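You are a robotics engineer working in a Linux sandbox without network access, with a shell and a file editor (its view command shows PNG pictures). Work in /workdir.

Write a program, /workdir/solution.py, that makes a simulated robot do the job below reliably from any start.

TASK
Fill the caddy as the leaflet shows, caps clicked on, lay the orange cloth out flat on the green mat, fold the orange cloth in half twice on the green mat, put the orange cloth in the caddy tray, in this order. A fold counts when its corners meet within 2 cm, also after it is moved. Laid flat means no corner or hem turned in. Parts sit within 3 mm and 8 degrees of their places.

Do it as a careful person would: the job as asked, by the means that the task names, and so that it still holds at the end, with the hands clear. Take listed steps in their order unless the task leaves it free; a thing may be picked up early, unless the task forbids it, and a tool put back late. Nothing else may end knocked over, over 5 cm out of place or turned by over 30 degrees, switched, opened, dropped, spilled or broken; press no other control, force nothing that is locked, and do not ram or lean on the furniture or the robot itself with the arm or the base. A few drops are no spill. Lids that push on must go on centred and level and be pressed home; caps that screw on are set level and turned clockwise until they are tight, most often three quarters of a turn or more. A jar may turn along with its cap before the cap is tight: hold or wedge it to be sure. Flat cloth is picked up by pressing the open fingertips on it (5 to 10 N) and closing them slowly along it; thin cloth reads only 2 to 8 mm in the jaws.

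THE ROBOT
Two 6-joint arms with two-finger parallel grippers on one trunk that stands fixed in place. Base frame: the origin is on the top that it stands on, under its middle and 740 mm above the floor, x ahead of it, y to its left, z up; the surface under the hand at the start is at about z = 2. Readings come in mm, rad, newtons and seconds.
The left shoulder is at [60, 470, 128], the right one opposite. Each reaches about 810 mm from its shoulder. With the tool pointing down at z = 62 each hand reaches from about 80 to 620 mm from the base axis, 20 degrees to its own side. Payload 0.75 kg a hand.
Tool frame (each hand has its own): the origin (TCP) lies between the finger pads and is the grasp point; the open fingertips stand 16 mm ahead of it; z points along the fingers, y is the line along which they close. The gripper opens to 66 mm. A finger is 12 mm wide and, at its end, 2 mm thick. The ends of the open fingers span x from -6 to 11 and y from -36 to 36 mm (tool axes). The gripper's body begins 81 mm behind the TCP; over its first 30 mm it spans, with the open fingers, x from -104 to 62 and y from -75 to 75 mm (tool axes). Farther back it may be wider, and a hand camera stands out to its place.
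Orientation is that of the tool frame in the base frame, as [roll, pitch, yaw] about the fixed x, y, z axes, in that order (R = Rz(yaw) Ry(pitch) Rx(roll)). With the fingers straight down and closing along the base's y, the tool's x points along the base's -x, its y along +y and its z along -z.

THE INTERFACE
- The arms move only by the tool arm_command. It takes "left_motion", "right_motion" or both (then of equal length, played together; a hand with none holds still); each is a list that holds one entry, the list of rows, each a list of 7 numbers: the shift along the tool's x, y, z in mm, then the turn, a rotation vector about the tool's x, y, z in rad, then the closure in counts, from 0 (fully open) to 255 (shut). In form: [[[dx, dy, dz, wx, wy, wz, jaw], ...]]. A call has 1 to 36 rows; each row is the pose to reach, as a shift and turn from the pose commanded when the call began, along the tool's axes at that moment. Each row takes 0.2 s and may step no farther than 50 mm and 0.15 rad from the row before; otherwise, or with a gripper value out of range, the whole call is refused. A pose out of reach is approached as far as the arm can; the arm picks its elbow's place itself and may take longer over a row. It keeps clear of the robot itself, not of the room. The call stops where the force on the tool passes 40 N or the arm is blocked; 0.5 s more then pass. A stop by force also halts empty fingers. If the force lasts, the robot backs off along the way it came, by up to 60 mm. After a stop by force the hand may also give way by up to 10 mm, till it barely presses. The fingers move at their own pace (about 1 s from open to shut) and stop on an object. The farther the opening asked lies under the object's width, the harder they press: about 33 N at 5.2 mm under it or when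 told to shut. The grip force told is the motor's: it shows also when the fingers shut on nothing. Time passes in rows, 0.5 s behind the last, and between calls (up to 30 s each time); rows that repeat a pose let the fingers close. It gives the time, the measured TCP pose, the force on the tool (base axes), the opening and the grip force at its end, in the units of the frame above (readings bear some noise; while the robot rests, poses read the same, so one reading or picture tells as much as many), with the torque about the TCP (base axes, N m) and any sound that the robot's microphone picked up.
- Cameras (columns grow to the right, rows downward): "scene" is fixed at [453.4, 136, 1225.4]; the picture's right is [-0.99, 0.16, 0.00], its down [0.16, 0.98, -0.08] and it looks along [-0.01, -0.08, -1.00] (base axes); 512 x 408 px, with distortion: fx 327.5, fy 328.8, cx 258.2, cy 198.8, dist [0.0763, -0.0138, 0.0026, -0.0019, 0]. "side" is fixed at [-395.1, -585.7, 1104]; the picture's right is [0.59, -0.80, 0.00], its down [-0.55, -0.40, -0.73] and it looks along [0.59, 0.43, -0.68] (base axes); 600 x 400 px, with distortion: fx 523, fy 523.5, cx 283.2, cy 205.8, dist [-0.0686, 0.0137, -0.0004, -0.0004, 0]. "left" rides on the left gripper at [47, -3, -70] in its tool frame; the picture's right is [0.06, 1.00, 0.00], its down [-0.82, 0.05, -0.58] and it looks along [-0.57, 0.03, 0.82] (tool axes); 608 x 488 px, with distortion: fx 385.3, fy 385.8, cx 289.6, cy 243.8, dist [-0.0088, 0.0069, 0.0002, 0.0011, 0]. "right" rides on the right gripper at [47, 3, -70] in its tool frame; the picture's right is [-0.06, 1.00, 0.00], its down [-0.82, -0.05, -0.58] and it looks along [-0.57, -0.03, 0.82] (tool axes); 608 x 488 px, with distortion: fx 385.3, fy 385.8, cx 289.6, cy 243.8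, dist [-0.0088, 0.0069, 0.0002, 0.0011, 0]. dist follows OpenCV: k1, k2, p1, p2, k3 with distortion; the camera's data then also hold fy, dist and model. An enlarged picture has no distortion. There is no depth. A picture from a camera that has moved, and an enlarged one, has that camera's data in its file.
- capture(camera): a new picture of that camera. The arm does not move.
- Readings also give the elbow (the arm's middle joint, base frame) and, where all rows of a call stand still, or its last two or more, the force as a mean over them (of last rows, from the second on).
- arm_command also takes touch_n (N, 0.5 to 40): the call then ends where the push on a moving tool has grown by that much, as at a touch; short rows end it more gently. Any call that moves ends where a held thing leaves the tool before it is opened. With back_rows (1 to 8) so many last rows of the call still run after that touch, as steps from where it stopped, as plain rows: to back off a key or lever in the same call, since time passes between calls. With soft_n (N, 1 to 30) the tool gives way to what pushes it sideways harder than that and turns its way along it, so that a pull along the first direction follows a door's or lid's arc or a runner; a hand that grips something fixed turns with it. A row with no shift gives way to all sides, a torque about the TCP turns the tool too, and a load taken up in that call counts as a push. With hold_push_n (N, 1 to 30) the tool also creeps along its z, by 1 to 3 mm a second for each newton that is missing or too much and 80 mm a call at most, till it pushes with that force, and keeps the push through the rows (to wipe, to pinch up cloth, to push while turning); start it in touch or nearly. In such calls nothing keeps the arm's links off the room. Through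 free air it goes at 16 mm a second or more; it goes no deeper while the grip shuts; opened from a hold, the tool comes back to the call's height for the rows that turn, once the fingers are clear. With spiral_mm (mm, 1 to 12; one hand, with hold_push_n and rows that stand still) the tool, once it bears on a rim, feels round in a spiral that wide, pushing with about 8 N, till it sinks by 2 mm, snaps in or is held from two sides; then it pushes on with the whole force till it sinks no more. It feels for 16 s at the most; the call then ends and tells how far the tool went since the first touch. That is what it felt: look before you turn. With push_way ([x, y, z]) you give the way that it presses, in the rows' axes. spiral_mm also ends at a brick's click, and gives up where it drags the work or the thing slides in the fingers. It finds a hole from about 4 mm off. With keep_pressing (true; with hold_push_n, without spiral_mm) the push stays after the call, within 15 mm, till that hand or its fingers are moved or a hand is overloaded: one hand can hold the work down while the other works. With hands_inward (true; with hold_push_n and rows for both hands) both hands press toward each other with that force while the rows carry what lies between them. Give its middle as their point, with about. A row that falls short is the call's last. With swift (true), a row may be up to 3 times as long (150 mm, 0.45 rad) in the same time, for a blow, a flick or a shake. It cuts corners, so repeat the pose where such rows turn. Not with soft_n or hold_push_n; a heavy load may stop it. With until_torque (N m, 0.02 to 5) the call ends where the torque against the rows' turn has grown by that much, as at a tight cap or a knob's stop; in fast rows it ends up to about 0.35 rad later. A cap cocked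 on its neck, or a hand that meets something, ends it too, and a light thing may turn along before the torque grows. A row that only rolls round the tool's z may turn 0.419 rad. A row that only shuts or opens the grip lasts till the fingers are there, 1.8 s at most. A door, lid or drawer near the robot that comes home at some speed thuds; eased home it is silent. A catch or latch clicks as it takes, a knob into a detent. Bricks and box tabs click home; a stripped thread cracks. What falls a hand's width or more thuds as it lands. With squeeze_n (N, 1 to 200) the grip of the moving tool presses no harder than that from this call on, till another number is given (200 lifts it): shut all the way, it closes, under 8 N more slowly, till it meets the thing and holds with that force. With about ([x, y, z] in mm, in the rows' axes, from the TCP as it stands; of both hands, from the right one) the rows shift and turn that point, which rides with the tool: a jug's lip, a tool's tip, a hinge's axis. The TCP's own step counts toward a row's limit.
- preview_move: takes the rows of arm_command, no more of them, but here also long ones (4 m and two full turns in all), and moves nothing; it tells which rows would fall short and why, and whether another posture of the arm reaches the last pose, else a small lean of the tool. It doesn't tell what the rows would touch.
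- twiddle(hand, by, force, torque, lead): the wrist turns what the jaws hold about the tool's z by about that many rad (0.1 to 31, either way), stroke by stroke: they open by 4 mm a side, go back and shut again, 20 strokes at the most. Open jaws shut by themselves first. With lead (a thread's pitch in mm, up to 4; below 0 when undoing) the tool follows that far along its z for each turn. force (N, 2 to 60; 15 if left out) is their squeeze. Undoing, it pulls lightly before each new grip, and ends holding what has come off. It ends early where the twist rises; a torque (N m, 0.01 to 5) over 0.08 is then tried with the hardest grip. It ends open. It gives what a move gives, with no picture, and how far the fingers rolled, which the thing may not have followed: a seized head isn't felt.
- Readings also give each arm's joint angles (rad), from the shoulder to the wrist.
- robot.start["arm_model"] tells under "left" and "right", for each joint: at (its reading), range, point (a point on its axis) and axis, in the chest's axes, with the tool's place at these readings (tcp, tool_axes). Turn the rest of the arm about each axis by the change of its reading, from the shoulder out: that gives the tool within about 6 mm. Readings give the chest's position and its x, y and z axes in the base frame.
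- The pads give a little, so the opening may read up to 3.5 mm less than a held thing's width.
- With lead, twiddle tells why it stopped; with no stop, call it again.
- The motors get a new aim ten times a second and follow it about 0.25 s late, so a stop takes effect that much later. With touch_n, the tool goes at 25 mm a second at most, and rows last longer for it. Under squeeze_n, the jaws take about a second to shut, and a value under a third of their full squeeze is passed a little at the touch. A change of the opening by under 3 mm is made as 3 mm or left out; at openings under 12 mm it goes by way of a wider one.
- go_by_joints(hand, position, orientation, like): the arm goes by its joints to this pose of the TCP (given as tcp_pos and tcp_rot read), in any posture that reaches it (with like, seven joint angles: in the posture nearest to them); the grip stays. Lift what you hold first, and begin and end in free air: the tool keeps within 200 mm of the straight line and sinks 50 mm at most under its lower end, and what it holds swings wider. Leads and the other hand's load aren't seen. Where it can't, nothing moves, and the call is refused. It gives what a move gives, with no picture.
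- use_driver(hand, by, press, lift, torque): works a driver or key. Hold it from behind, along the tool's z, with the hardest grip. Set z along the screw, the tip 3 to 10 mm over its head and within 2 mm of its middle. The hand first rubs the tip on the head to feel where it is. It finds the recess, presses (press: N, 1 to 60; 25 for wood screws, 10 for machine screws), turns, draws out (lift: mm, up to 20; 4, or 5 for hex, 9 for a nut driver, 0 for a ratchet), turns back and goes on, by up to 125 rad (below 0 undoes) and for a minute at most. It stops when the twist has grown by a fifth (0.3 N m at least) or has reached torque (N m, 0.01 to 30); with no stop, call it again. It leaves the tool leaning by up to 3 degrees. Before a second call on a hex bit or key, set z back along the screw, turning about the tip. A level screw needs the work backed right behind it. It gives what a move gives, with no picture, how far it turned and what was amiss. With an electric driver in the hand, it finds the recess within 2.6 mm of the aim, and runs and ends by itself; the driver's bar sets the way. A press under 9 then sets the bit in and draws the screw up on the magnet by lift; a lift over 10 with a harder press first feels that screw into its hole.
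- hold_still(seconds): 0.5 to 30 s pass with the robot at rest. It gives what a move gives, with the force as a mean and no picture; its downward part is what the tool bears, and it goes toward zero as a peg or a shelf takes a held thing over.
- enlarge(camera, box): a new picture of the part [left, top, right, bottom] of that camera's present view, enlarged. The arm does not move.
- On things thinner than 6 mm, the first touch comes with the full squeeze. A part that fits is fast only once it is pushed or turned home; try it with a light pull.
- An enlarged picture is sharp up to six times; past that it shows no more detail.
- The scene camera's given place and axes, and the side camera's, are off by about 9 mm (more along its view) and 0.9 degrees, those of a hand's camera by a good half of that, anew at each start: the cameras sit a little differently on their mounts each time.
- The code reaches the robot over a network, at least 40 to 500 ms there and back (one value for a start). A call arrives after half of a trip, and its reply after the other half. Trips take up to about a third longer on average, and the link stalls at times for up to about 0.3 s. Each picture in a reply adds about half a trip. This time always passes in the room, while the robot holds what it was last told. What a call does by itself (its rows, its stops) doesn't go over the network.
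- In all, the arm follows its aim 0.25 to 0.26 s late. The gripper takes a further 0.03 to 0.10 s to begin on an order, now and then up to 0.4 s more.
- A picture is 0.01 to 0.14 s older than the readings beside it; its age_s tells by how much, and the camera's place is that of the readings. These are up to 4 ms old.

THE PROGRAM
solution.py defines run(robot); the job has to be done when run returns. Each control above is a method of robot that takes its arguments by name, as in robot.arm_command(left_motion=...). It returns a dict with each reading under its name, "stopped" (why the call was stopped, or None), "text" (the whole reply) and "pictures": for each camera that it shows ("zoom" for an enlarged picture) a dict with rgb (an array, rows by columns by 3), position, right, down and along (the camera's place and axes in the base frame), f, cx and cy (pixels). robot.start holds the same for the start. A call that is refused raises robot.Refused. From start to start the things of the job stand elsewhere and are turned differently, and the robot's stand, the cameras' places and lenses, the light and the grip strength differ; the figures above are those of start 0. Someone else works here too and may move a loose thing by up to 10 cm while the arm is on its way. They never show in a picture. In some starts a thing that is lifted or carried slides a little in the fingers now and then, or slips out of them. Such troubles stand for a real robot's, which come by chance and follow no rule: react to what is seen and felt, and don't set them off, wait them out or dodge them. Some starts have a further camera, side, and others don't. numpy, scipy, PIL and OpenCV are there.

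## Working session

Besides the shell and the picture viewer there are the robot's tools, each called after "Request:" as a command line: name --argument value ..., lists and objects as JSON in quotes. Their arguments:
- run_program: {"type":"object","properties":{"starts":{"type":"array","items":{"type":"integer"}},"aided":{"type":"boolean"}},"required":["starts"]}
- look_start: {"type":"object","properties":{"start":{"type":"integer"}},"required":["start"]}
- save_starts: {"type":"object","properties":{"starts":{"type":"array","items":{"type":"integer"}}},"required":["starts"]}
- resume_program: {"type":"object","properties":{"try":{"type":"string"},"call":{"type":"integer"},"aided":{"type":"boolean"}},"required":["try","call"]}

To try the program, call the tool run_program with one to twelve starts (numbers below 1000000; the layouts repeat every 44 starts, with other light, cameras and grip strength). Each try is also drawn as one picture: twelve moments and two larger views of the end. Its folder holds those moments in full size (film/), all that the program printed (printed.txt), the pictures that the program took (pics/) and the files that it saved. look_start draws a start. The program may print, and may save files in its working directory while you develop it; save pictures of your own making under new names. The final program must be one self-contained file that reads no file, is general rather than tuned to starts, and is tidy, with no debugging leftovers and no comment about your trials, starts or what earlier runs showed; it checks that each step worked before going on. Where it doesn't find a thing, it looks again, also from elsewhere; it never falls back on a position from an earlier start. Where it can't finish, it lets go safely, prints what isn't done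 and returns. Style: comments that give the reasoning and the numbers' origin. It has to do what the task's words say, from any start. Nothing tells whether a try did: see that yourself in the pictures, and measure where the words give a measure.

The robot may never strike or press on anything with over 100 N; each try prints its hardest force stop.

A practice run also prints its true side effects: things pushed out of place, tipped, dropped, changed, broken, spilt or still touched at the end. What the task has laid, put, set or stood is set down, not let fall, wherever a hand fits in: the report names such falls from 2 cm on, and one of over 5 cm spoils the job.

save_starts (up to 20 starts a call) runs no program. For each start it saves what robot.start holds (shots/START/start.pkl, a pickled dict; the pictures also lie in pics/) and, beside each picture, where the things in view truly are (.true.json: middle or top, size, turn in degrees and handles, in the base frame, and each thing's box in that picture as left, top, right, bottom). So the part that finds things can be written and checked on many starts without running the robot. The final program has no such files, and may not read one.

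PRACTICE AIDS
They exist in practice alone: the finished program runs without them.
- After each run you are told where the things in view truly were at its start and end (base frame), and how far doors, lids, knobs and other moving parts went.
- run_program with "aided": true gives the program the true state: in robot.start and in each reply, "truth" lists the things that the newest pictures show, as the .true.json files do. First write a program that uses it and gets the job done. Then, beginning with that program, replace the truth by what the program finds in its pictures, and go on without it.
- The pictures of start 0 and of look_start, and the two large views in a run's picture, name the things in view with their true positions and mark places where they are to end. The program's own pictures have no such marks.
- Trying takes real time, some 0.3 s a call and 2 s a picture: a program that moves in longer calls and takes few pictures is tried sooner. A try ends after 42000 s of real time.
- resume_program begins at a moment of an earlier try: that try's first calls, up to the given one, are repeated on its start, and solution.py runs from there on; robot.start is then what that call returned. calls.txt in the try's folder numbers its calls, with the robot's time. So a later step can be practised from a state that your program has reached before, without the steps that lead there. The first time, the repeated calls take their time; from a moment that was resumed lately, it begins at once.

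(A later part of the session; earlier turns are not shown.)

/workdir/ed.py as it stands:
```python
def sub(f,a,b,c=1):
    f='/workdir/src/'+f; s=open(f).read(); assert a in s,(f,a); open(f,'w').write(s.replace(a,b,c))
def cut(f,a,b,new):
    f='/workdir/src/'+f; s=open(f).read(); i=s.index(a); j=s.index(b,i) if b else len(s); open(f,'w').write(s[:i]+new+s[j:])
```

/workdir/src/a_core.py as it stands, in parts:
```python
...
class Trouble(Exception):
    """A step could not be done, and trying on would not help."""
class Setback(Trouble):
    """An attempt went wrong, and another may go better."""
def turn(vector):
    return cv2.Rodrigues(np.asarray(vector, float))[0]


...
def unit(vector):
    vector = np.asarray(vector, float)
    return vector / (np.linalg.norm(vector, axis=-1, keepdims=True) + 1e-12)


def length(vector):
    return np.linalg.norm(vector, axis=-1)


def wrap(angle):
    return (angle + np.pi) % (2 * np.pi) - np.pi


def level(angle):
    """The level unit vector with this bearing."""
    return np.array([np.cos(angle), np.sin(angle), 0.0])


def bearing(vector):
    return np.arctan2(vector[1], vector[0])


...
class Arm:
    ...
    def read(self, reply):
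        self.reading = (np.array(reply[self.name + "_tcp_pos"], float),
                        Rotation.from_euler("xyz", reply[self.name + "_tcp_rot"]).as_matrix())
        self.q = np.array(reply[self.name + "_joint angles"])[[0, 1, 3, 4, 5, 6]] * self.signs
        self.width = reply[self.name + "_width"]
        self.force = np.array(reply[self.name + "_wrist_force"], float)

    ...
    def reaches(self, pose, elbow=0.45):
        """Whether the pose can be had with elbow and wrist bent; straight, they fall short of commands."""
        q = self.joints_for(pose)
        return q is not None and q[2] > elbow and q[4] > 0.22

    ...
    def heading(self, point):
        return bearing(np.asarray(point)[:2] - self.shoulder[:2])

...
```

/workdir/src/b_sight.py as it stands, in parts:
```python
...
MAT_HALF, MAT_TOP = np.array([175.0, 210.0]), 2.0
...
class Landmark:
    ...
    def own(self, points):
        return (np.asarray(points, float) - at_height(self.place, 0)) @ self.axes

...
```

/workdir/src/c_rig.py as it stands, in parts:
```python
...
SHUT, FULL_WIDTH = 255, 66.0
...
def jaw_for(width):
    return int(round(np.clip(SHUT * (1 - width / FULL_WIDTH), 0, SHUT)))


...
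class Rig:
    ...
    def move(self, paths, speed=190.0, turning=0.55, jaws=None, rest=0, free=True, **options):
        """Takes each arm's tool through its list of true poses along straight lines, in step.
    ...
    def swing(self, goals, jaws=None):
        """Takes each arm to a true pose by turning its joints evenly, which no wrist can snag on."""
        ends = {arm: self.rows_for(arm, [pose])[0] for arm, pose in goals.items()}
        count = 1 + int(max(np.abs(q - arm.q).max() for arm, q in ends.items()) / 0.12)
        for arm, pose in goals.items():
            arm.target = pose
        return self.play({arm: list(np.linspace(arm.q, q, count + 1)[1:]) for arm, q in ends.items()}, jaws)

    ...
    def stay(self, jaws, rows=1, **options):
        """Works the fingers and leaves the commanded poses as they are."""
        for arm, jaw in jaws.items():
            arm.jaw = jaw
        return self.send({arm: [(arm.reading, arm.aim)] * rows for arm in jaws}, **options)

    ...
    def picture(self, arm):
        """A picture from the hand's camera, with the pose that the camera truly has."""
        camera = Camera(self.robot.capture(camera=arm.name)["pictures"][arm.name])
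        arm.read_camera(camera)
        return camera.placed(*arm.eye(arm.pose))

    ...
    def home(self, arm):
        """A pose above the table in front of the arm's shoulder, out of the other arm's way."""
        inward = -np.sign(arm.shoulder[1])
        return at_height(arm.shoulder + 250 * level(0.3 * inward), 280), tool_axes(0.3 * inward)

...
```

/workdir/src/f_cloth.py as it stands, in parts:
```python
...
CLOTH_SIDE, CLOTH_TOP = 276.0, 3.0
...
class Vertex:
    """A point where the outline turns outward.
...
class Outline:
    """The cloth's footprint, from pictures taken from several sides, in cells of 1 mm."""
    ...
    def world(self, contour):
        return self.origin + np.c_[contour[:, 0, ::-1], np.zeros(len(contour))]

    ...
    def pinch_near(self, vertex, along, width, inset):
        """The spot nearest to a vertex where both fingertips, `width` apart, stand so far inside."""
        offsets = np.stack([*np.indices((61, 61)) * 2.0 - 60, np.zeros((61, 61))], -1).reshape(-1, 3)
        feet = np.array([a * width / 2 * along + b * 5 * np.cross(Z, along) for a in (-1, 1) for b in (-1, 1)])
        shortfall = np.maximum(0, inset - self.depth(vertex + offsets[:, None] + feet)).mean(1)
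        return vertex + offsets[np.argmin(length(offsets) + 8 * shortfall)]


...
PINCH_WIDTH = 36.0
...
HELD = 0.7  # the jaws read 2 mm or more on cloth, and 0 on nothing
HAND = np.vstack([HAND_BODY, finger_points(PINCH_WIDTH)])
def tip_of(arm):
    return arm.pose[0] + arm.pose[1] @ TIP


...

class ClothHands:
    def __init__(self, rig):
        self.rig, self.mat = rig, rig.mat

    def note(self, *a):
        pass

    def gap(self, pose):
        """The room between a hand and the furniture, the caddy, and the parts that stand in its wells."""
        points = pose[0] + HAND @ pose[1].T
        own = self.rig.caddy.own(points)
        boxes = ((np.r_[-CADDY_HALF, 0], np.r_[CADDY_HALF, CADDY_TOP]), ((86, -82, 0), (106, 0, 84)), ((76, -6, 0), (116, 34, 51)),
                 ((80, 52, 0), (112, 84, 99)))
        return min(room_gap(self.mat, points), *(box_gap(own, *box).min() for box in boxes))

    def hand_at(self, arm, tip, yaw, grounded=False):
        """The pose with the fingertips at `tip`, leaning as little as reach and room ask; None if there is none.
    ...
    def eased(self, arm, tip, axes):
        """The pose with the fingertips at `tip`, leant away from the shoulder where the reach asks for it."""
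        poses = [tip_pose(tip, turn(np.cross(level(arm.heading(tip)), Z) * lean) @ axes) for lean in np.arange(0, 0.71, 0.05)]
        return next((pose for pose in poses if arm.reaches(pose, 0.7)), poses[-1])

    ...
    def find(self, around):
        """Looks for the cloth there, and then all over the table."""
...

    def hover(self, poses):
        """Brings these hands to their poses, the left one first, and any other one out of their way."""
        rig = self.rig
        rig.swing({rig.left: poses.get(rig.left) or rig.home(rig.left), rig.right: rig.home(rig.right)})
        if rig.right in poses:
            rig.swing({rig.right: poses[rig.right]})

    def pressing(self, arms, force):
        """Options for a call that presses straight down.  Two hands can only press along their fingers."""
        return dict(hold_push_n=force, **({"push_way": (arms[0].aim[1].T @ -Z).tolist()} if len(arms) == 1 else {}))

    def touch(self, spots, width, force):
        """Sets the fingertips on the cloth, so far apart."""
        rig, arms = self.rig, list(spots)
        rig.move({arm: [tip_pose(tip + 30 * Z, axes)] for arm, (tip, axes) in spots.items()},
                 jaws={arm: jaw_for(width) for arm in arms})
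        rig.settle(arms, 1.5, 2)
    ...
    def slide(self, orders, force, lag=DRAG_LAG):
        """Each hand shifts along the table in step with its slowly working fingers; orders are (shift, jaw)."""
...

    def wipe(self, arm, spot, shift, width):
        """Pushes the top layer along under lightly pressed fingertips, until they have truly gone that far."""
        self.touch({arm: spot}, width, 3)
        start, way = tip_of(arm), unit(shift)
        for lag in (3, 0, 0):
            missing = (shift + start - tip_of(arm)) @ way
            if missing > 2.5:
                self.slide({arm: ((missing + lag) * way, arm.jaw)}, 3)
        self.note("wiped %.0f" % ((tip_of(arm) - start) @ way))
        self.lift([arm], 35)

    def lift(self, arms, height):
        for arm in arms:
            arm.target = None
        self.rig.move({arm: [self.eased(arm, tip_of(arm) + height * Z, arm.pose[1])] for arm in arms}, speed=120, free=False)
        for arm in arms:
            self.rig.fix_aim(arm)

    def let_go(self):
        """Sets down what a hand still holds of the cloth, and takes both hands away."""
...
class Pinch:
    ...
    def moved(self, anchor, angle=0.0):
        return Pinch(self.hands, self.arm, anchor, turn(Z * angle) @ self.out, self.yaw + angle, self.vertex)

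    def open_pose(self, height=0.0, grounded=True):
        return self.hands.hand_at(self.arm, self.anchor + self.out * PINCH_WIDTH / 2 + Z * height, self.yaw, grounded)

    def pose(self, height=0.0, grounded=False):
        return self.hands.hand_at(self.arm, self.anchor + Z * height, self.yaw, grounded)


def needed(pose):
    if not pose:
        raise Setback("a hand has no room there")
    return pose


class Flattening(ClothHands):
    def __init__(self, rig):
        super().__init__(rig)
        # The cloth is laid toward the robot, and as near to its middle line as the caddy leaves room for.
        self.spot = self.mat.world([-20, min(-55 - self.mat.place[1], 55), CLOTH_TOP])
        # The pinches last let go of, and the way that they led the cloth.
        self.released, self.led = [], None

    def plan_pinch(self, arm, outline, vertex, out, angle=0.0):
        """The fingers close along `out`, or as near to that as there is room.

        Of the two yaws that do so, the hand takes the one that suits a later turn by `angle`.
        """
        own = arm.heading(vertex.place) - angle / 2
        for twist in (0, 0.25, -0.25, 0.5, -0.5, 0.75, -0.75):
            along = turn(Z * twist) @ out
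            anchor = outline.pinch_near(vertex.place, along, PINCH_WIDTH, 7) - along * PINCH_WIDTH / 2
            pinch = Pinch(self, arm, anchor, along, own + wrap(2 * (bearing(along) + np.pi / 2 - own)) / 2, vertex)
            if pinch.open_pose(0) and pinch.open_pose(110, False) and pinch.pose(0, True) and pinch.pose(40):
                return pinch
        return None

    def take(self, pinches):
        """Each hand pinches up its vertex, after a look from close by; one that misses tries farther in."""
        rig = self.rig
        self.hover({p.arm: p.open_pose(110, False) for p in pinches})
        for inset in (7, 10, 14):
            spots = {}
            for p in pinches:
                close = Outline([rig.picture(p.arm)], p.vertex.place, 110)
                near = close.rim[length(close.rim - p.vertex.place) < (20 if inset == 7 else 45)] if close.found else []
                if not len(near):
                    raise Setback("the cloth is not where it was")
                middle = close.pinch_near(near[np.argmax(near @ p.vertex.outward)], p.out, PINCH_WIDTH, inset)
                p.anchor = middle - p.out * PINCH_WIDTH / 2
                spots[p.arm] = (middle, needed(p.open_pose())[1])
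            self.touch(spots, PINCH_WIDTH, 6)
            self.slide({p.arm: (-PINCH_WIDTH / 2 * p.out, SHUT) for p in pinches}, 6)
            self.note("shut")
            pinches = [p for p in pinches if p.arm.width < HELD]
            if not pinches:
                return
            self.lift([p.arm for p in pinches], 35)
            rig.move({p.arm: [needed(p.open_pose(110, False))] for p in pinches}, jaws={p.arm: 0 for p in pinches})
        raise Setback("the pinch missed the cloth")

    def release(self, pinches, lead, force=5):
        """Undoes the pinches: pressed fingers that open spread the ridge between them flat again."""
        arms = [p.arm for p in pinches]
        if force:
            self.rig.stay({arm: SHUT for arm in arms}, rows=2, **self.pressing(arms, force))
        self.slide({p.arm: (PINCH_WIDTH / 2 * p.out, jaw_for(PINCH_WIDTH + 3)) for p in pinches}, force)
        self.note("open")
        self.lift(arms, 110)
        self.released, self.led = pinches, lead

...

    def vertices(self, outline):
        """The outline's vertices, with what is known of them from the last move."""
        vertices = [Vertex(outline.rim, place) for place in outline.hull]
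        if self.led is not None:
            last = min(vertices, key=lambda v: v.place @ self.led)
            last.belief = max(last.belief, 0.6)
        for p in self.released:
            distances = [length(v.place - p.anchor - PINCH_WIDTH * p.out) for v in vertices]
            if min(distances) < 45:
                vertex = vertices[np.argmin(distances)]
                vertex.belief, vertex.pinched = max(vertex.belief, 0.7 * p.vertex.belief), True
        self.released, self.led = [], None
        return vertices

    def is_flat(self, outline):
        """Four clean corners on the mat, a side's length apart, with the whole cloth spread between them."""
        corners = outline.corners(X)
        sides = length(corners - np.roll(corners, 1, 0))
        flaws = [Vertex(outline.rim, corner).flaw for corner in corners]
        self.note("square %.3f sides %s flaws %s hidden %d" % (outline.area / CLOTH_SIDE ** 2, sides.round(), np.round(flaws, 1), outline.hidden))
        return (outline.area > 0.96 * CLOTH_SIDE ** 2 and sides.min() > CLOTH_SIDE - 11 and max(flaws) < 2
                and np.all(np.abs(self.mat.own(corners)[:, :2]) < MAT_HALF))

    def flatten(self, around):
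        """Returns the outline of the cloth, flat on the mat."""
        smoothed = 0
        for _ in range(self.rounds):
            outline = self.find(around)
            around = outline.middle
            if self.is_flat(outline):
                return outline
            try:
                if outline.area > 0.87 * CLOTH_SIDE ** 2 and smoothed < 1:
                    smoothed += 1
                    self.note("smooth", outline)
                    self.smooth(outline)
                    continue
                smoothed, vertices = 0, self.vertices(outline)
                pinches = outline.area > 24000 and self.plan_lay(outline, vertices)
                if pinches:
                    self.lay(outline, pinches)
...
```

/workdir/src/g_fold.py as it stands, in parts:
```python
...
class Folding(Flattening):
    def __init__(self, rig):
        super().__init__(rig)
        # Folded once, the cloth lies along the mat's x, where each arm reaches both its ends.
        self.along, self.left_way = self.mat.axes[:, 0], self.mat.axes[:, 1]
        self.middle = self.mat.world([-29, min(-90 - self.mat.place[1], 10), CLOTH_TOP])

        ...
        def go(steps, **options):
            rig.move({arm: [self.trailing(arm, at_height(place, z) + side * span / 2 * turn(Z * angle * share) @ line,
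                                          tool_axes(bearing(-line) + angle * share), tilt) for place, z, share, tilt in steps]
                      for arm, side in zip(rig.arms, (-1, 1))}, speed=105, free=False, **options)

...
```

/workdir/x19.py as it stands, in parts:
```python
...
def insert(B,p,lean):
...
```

View /workdir/v/a.png

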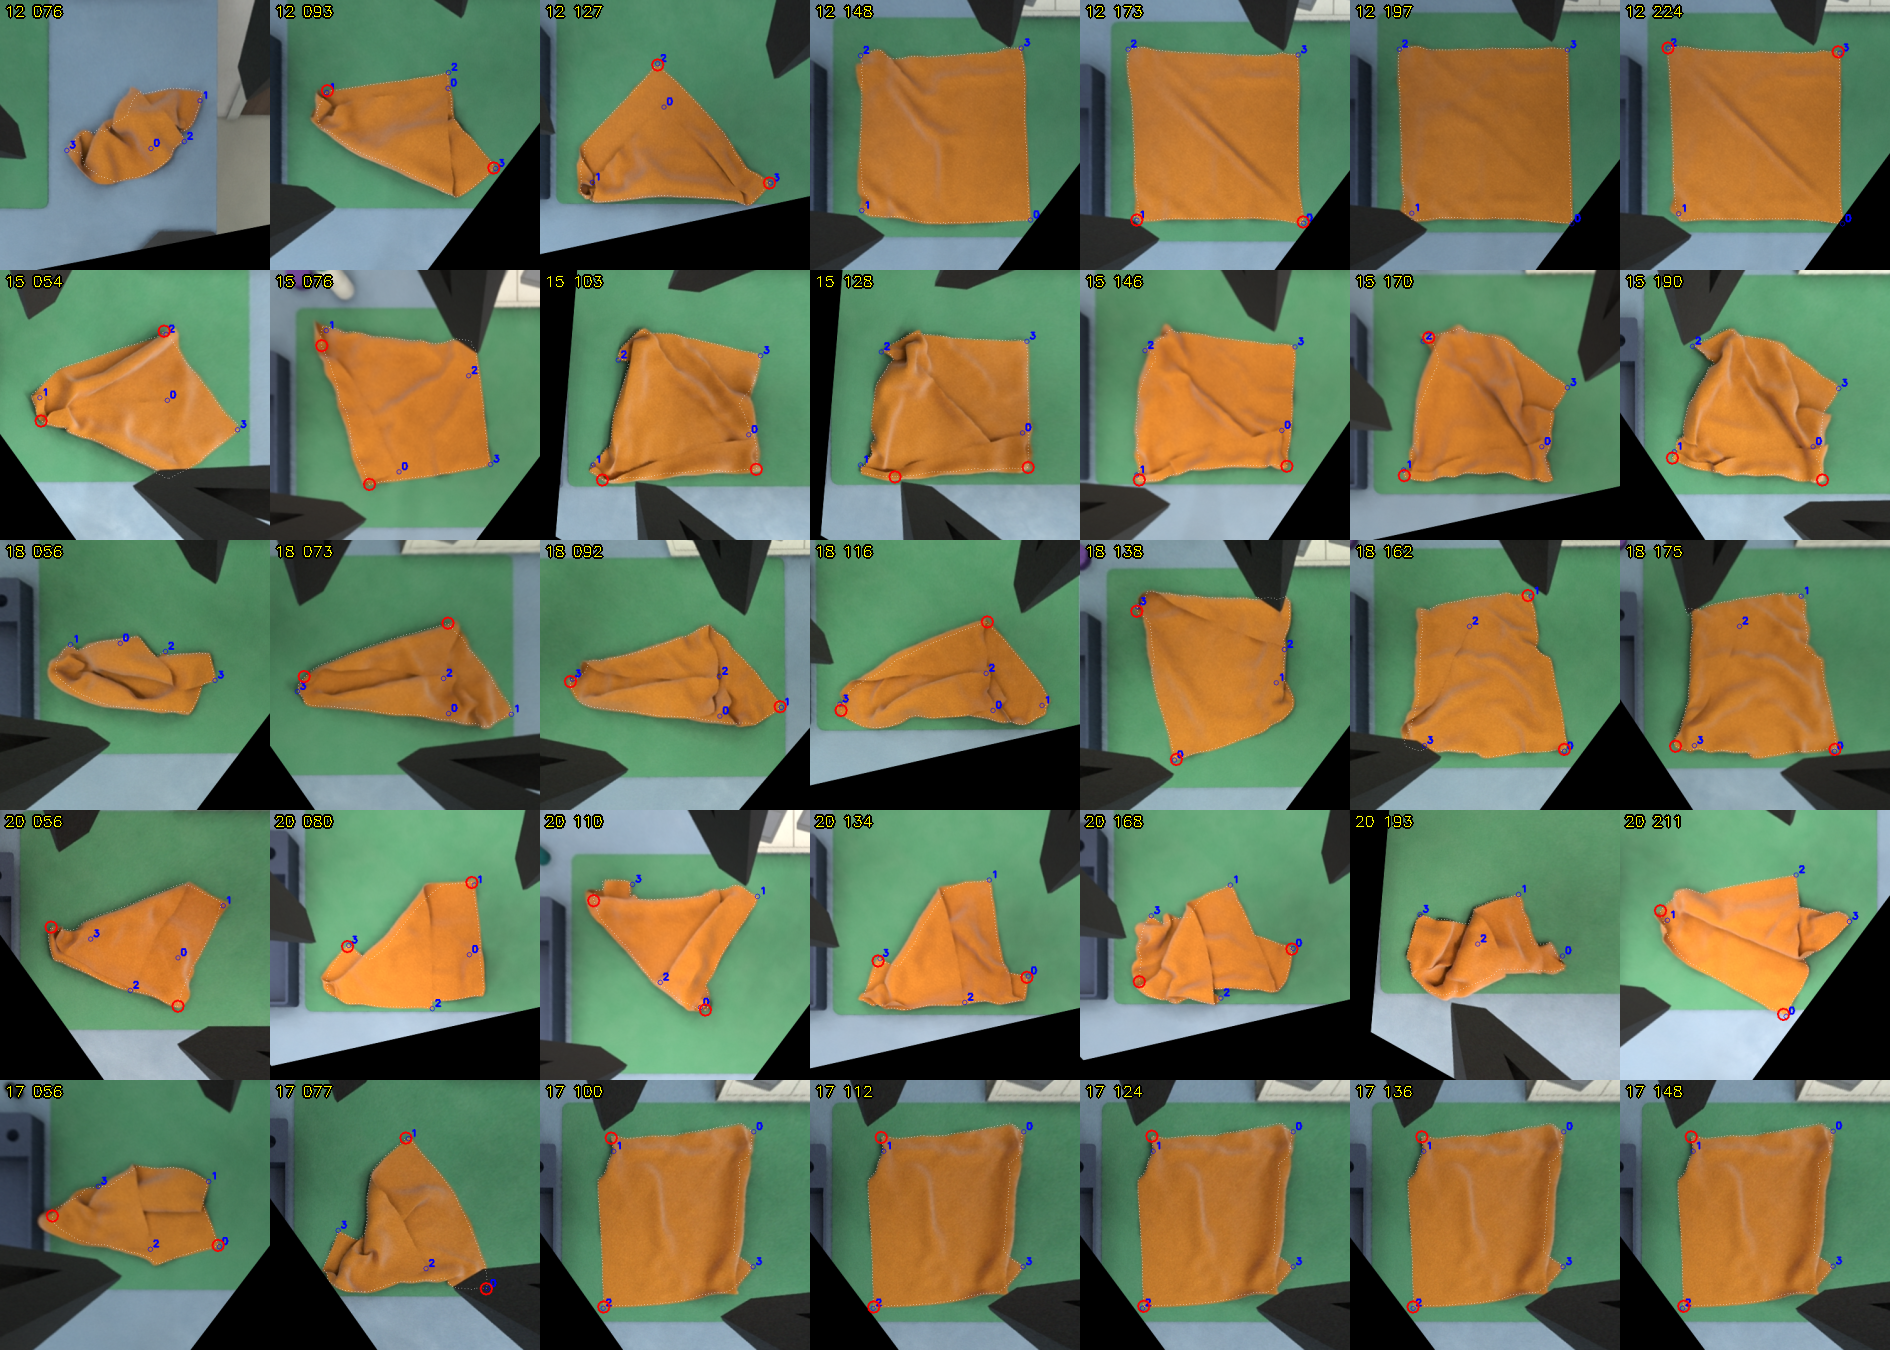

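```bash
cd /workdir; cp src/f_cloth.py f_cloth_v2.py; sed -n 1,22p src/a_core.py | grep -n import; grep -n "def room_gap" -A14 src/*.py | cut -d- -f3- | cut -c1-170; python3 - <<'E'
import sys; sys.path.insert(0,'/workdir')
from ed import *
sub('f_cloth.py','''class ClothHands:
''','''def apart(*poses):
    """Whether the two hands have room beside each other in these poses."""
    left, right = (place + HAND @ axes.T for place, axes in poses)
    return length(poses[0][0] - poses[1][0]) > 330 or cKDTree(left).query(right)[0].min() > 18


class ClothHands:
''')
cut('f_cloth.py','    def hover(self','    def pressing(self','''    def hover(self, poses):
        """Brings these hands to their poses, and any other one out of their way."""
        rig = self.rig
        if len(poses) == 1:
            rig.swing({arm: poses.get(arm) or rig.home(arm) for arm in rig.arms})
            return
        # The hands turn while they are well apart, and then come in straight.
        wide = {}
        for arm, (place, axes) in poses.items():
            options = [(place + share * unit(rig.home(arm)[0] - place), axes) for share in (90, 60, 30)]
            wide[arm] = next((pose for pose in options if arm.reaches(pose) and self.gap(pose) > 7), poses[arm])
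        rig.swing({arm: rig.home(arm) for arm in rig.arms})
        rig.swing(wide)
        rig.move({arm: [pose] for arm, pose in poses.items()})

''')
cut('f_cloth.py','    def wipe(self','    def lift(self','')
cut('f_cloth.py','class Flattening(','    def plan_pinch(','''class Flattening(ClothHands):
    def __init__(self, rig):
        super().__init__(rig)
        # The cloth is laid toward the robot, and as near to its middle line as the mat allows.
        self.spot = self.mat.world([-20, min(-55 - self.mat.place[1], 58), CLOTH_TOP])
        self.along, self.left_way = self.mat.axes[:, 0], self.mat.axes[:, 1]
        # The pinches last let go of, the way that they led the cloth, and vertices tried in vain since.
        self.released, self.led, self.tried = [], None, []

''')
cut('f_cloth.py','    def take(self','    def release(self','''    def take(self, outline, pinches):
        """Each hand pinches up its vertex, after a look from close by; one that misses tries farther in."""
        rig, cameras = self.rig, outline.cameras
        self.hover({p.arm: p.open_pose(110, False) for p in pinches})
        for inset in (7, 11, 16):
            spots = {}
            for p in pinches:
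                close = Outline(cameras + [rig.picture(p.arm)], p.vertex.place, 110)
                near = close.rim[length(close.rim - p.vertex.place) < (20 if cameras else 50)] if close.found else []
                if not len(near) or cameras and close.bare[-1][close.inside > -30].mean() < 0.01:
                    raise Setback("the cloth is not where it was")
                middle = close.pinch_near(near[np.argmax(near @ p.vertex.outward)], p.out, PINCH_WIDTH, inset)
                p.anchor = middle - p.out * PINCH_WIDTH / 2
                spots[p.arm] = (middle, needed(p.open_pose())[1])
            self.touch(spots, PINCH_WIDTH, 6)
            self.slide({p.arm: (-PINCH_WIDTH / 2 * p.out, SHUT) for p in pinches}, 6)
            self.note("shut")
            pinches, cameras = [p for p in pinches if p.arm.width < HELD], []
            if not pinches:
                return
            self.lift([p.arm for p in pinches], 35)
            rig.move({p.arm: [needed(p.open_pose(110, False))] for p in pinches}, jaws={p.arm: 0 for p in pinches})
        raise Setback("the pinch missed the cloth")

''')
cut('f_cloth.py','    def release(self','    def vertices(self','''    def release(self, pinches, lead):
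        """Undoes the pinches: pressed fingers that open spread the ridge between them flat again."""
        arms = [p.arm for p in pinches]
        self.rig.stay({arm: SHUT for arm in arms}, rows=2, **self.pressing(arms, 5))
        self.slide({p.arm: (PINCH_WIDTH / 2 * p.out, jaw_for(PINCH_WIDTH + 3)) for p in pinches}, 5)
        self.note("open")
        self.lift(arms, 110)
        self.released, self.led, self.tried = pinches, lead, []

    def trail_path(self, pinch):
        """Up to where the cloth hangs free, and down at a flat angle; the vertex is turned to lead."""
        end, angle = self.spot + 125 * self.left_way - 20 * X, wrap(bearing(self.left_way) - bearing(pinch.vertex.outward))
        start = end - 500 * self.left_way
        stages = [(pinch.anchor, 40, 0), ((pinch.anchor + start) / 2, 220, 0.3), (start, 385, 1), (start + 150 * self.left_way, 300, 1),
                  (end - 50 * self.left_way, 20, 1), (end, 8, 1)]
        needed(pinch.moved(end, angle).open_pose(0, False))
        return [needed(pinch.moved(place, angle * share).pose(height)) for place, height, share in stages], pinch.moved(end, angle)

    def trail(self, outline, vertices):
        """The right hand hangs the cloth from one vertex and trails it out across the mat."""
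        arm = self.rig.right
        for vertex in sorted(vertices, key=lambda v: -v.belief - length(v.place - outline.middle) / 200):
            angle = wrap(bearing(self.left_way) - bearing(vertex.outward))
            options = [self.plan_pinch(arm, outline, vertex, turn(Z * aside) @ vertex.outward, angle) for aside in (0.79, -0.79, 1.57)]
            for pinch in sorted(filter(None, options), key=lambda p: length(p.anchor + p.out * PINCH_WIDTH / 2 - vertex.place)):
                try:
                    self.trail_path(pinch)
                except Setback:
                    continue
                self.note("trail", outline, [vertex])
                self.tried.append(vertex.place)
                self.take(outline, [pinch])
                path, end = self.trail_path(pinch)
                self.rig.move({arm: path[:3]}, speed=160, turning=0.9, rest=2, free=False)
                self.rig.move({arm: path[3:]}, speed=170, free=False)
                return self.release([end], self.left_way)
        raise Trouble("the cloth lies out of reach")

    def lay_paths(self, outline, pinches, span):
        """Both hands' paths up to where the cloth hangs, out to `span`, and down to where it lies."""
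        line, middle = pinches[0].anchor - pinches[1].anchor, (pinches[0].anchor + pinches[1].anchor) / 2
        angle = wrap(bearing(self.left_way) - bearing(line))
        # The hands lead and the cloth follows them, with the same face up as before.
        lead = self.along * np.sign((middle - outline.middle) @ np.cross(line, Z))
        # They use all the room between the easel and the robot.  The left hand keeps to its place
        # beside the caddy, however far the right one goes out.
        back, ahead = (205, 165) if lead[0] > 0 else (195, 172)
        start, end = (self.spot + distance * lead + 96 * self.left_way for distance in (-back, ahead))

        def held(left, share, distance):
            places = left, left - distance * turn(Z * angle * share) @ unit(line)
            return [p.moved(place, angle * share) for p, place in zip(pinches, places)]

        stages = []
        for share in np.linspace(0, 1, 5):
            place = middle + (start - length(line) / 2 * self.left_way - middle) * share + turn(Z * angle * share) @ line / 2
            stages.append((held(place, share, length(line)), min(305, 45 + 400 * share)))
        # The hem touches down with the hands at about 250 mm.  A flat descent there keeps it from turning under.
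        stages += [(held(place, 1, span), height) for place, height in
                   ((start, 305), (start + 30 * lead, 278), (start + 150 * lead, 205), (end - 55 * lead, 18), (end, 5))]
        poses = [[needed(p.pose(height, height < 10)) for p in pair] for pair, height in stages]
        needed(all(apart(*pair) for pair in poses) and all(p.open_pose() for p in stages[-1][0]))
        return dict(zip(self.rig.arms, map(list, zip(*poses)))), stages[-1][0], lead

    def plan_lay(self, outline, vertices):
        """Pinches at the two vertices most like corners, and best like neighbours, that the hands can manage."""
        offers = []
        for pair in itertools.permutations(vertices, 2):
            line = pair[0].place - pair[1].place
            angle = wrap(bearing(self.left_way) - bearing(line))
            if 165 < length(line) < 410 and abs(angle) < 1.9:
                aside = (outline.rim - pair[0].place) @ np.cross(Z, unit(line))
                # A corner's hem leads to its neighbour, and little cloth lies beyond the line between them.
                hem = max(v.belief * np.exp(-(1 - (v.hems @ unit(way)).max()) / 0.045) for v, way in zip(pair, (-line, line)))
                offers.append((200 * np.sqrt((pair[0].belief + 0.02) * (pair[1].belief + 0.02)) + 40 * hem
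                               - 0.5 * min(aside.max(), -aside.min()) - 0.2 * abs(length(line) - 270) - 15 * abs(angle)
                               - 150 * (pair[0].pinched and pair[1].pinched), pair, unit(line), angle))
        for worth, pair, line, angle in sorted(offers, key=lambda offer: -offer[0])[:8]:
            pinches = [self.plan_pinch(arm, outline, vertex, out, angle)
                       for arm, vertex, out in zip(self.rig.arms, pair, (line, -line))]
            try:
                needed(all(pinches) and apart(*(p.open_pose(110, False) for p in pinches)))
                self.lay_paths(outline, pinches, max(200, length(pinches[0].anchor - pinches[1].anchor)))
            except Setback:
                continue
            self.note("pair %.0f" % worth, outline, pair)
            return pinches
        return None

    def lay(self, outline, pinches):
        rig = self.rig
        self.tried += [p.vertex.place for p in pinches]
        self.take(outline, pinches)
        asked = length(pinches[0].anchor - pinches[1].anchor)
        paths, ends, lead = self.lay_paths(outline, pinches, asked)
        rig.move({arm: path[:5] for arm, path in paths.items()}, speed=160, turning=0.8, rest=1, free=False)
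        # The right hand steps outward until the hands no longer get apart: then the cloth is taut.
        span = first = length(tip_of(rig.left) - tip_of(rig.right))
        while asked < 285:
            asked += 15
            rig.move({rig.right: [self.lay_paths(outline, pinches, asked)[0][rig.right][5]]}, free=False)
            before, span = span, length(tip_of(rig.left) - tip_of(rig.right))
            if span - before < 8:
                break
        self.note("taut %.0f from %.0f asked %.0f F%.0f" % (span, first, asked, rig.right.force[1] - rig.left.force[1]))
        paths, ends, lead = self.lay_paths(outline, pinches, span + 2)
        rig.move({arm: path[6:] for arm, path in paths.items()}, speed=140, free=False)
        self.note("laid")
        self.release(ends, lead)

    def stroke(self, outline, sign, least):
        """Presses on both far corners (sign 1) or both near ones, and draws them to their places, or beyond.

        That straightens their hem and the sides, and unrolls what is turned under at the other end.
        """
        rig, out = self.rig, sign * self.along
        corners = outline.corners(X)[[0, 1] if sign > 0 else [3, 2]]
        shifts = self.spot + CLOTH_SIDE / 2 * (out + np.outer([1, -1], self.left_way)) - corners
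        shifts += out * max(0, least - (shifts @ out).mean())
        # Cloth can only be drawn: what the hands have in common sideways must not outweigh the pull.
        common, pull = shifts.mean(0) @ self.left_way, (shifts @ out).mean()
        shifts -= (common - np.clip(common, -pull / 2, pull / 2)) * self.left_way
        spots = {}
        for arm, corner, shift in zip(rig.arms, corners, shifts):
            for yaw in arm.heading(corner) + np.array(sorted(np.arange(-2.8, 2.81, 0.4), key=abs)):
                tip = outline.pinch_near(corner, level(yaw + np.pi / 2), 14, 8)
                poses = [self.hand_at(arm, tip + step, yaw, True) for step in (0 * Z, 1.2 * shift, 70 * Z)]
                if all(poses) and max(pose[1][2, 2] for pose in poses) < -0.95:
                    break
            spots[arm] = tip, needed(all(poses) and poses[1])[1]
        self.hover({arm: self.eased(arm, tip + 80 * Z, axes) for arm, (tip, axes) in spots.items()})
        self.touch(spots, 14, 4)
        self.slide({arm: (shift, arm.jaw) for arm, shift in zip(rig.arms, shifts)}, 4)
        self.note("stroked %s" % shifts[:, :2].round().tolist())
        self.lift(rig.arms, 110)

''')
cut('f_cloth.py','    def vertices(self','ZZZZ','''    def vertices(self, outline):
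        """The outline's vertices, with what is known of them from the last move."""
        vertices = [Vertex(outline.rim, place) for place in outline.hull]
        if self.led is not None:
            last = min(vertices, key=lambda v: v.place @ self.led)
            last.belief = max(last.belief, 0.7)
        for p in self.released:
            distances = [length(v.place - p.anchor - PINCH_WIDTH * p.out) for v in vertices]
            if min(distances) < 55:
                vertex = vertices[np.argmin(distances)]
                vertex.belief, vertex.pinched = max(vertex.belief, 0.7 * p.vertex.belief), True
        for vertex in vertices:
            vertex.belief *= 0.3 ** sum(length(vertex.place - place) < 25 for place in self.tried)
        return vertices

    def is_flat(self, outline):
        """Four clean corners in their places on the mat, with straight hems and the whole cloth between them."""
        corners = outline.corners(X)
        sides = length(corners - np.roll(corners, 1, 0))
        flaws = [Vertex(outline.rim, corner).flaw for corner in corners]
        off = self.mat.own(corners) - self.mat.own(self.spot) - CLOTH_SIDE / 2 * np.array([[1, 1, 0], [1, -1, 0], [-1, -1, 0], [-1, 1, 0]])
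        self.note("square %.3f sides %s flaws %s off %.0f hidden %d" % (outline.area / CLOTH_SIDE ** 2, sides.round(), np.round(flaws, 1), np.abs(off).max(), outline.hidden))
        return (outline.area > 0.955 * CLOTH_SIDE ** 2 and sides.min() > CLOTH_SIDE - 9 and max(flaws) < 1.9
                and np.abs(off).max() < 22 and np.all(np.abs(self.mat.own(corners)[:, :2]) < MAT_HALF))

    def flatten(self, around):
        """Returns the outline of the cloth, flat on the mat."""
        strokes = lays = sign = 0
        self.released, self.led, self.tried = [], None, []
        for _ in range(self.rounds):
            outline = self.find(around)
            around = outline.middle
            if self.is_flat(outline):
                return outline
            try:
                if outline.area > 0.85 * CLOTH_SIDE ** 2 and length(around - self.spot) < 75 and strokes < 4:
                    # The ends take turns, and the first is the one that has farther to go.
                    sign = -sign if strokes else np.sign((self.spot - around) @ self.along)
                    others = outline.corners(X)[[2, 3] if sign > 0 else [0, 1]]
                    strokes, self.released, self.led = strokes + 1, [], None
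                    self.note("smooth", outline)
                    self.stroke(outline, sign, 36 if max(Vertex(outline.rim, c).flaw for c in others) > 1.9 else 8)
                    continue
                vertices = self.vertices(outline)
                pinches = outline.area > 22000 and lays < 6 and self.plan_lay(outline, vertices)
                strokes, lays = 0, lays + 1 if pinches else 0
                if pinches:
                    self.lay(outline, pinches)
                else:
                    self.trail(outline, vertices)
                around = self.spot
            except Setback as setback:
                self.note("setback %s" % setback)
                self.let_go()
        raise Trouble("the cloth could not be laid flat")
''') if False else None
s=open('src/f_cloth.py').read(); a=s.index('    def vertices(self')
s=s[:a]+'''    def vertices(self, outline):
        """The outline's vertices, with what is known of them from the last move."""
        vertices = [Vertex(outline.rim, place) for place in outline.hull]
        if self.led is not None:
            last = min(vertices, key=lambda v: v.place @ self.led)
            last.belief = max(last.belief, 0.7)
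        for p in self.released:
            distances = [length(v.place - p.anchor - PINCH_WIDTH * p.out) for v in vertices]
            if min(distances) < 55:
                vertex = vertices[np.argmin(distances)]
                vertex.belief, vertex.pinched = max(vertex.belief, 0.7 * p.vertex.belief), True
        for vertex in vertices:
            vertex.belief *= 0.3 ** sum(length(vertex.place - place) < 25 for place in self.tried)
        return vertices

    def is_flat(self, outline):
        """Four clean corners in their places on the mat, with straight hems and the whole cloth between them."""
        corners = outline.corners(X)
        sides = length(corners - np.roll(corners, 1, 0))
        flaws = [Vertex(outline.rim, corner).flaw for corner in corners]
        off = np.abs(self.mat.own(corners) - self.mat.own(self.spot))[:, :2] - CLOTH_SIDE / 2
        self.note("square %.3f sides %s flaws %s off %.0f hidden %d" % (outline.area / CLOTH_SIDE ** 2, sides.round(), np.round(flaws, 1), np.abs(off).max(), outline.hidden))
        return (outline.area > 0.955 * CLOTH_SIDE ** 2 and sides.min() > CLOTH_SIDE - 9 and max(flaws) < 1.9
                and np.abs(off).max() < 22 and np.all(np.abs(self.mat.own(corners)[:, :2]) < MAT_HALF))

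    def flatten(self, around):
        """Returns the outline of the cloth, flat on the mat."""
        strokes = lays = sign = 0
        self.released, self.led, self.tried = [], None, []
        for _ in range(self.rounds):
            outline = self.find(around)
            around = outline.middle
            if self.is_flat(outline):
                return outline
            try:
                if outline.area > 0.85 * CLOTH_SIDE ** 2 and length(around - self.spot) < 75 and strokes < 4:
                    # The ends take turns, and the first is the one that has farther to go.
                    sign = -sign if strokes else np.sign((self.spot - around) @ self.along)
                    others = outline.corners(X)[[2, 3] if sign > 0 else [0, 1]]
                    strokes, self.released, self.led = strokes + 1, [], None
                    self.note("smooth", outline)
                    self.stroke(outline, sign, 36 if max(Vertex(outline.rim, c).flaw for c in others) > 1.9 else 8)
                    continue
                vertices = self.vertices(outline)
                pinches = outline.area > 22000 and lays < 6 and self.plan_lay(outline, vertices)
                strokes, lays = 0, lays + 1 if pinches else 0
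                if pinches:
                    self.lay(outline, pinches)
                else:
                    self.trail(outline, vertices)
                around = self.spot
            except Setback as setback:
                self.note("setback %s" % setback)
                self.let_go()
        raise Trouble("the cloth could not be laid flat")
'''
open('src/f_cloth.py','w').write(s)
sub('g_fold.py','''        self.along, self.left_way = self.mat.axes[:, 0], self.mat.axes[:, 1]
''','')
E
cat x30.py
```

```text
1:import copy
2:import itertools
4:import cv2
5:import numpy as np
6:from scipy.ndimage import binary_fill_holes, distance_transform_edt, gaussian_filter1d, map_coordinates
7:from scipy.optimize import least_squares
8:from scipy.spatial.transform import Rotation
src/d_parts.py:286:def room_gap(mat, points):
    """How far these points stay from the wall, the leaflet's easel and the phones' rack."""
    own = mat.own(points)
    # The leaflet leans back by 25 degrees; 19 are reckoned with.
    return min(376 - own[:, 0].max(), box_gap(own - 0.35 * own[:, 2:] * X, (168, -480, 0), (400, -22, 275)).min(),
               box_gap(own, (50, 588, 0), (140, 1000, 148)).min(), box_gap(own, (140, 588, 0), (400, 1000, 300)).min())


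def part_gap(part, points):
    along = (points - part.foot) @ part.axis
    beyond = np.c_[length(points - part.foot - along[:, None] * part.axis) - part.radius,
                   np.abs(along - part.height / 2) - part.height / 2]
    return (length(np.maximum(beyond, 0)) + np.minimum(beyond.max(1), 0)).min()


def job(rig):
    r=rig.robot; r.quiet=True; rig.survey(); save_state(); rig.caddy.empty=set(); w=Folding(rig)
    k=int(abs(r.start['right_tcp_pos'][0])*10)
    w.trail_force=[0,5][k%2]; w.wipe_width=[14,30][k//2%2]; print('VARIANT',w.trail_force,w.wipe_width)
    o=w.fold(rig.mat.world([0,-330,0])); w.carry(o); o=w.look(rig.caddy.world(TRAY_MIDDLE)); w.note('end',o)
def run(robot): dev_run(robot,job)
```

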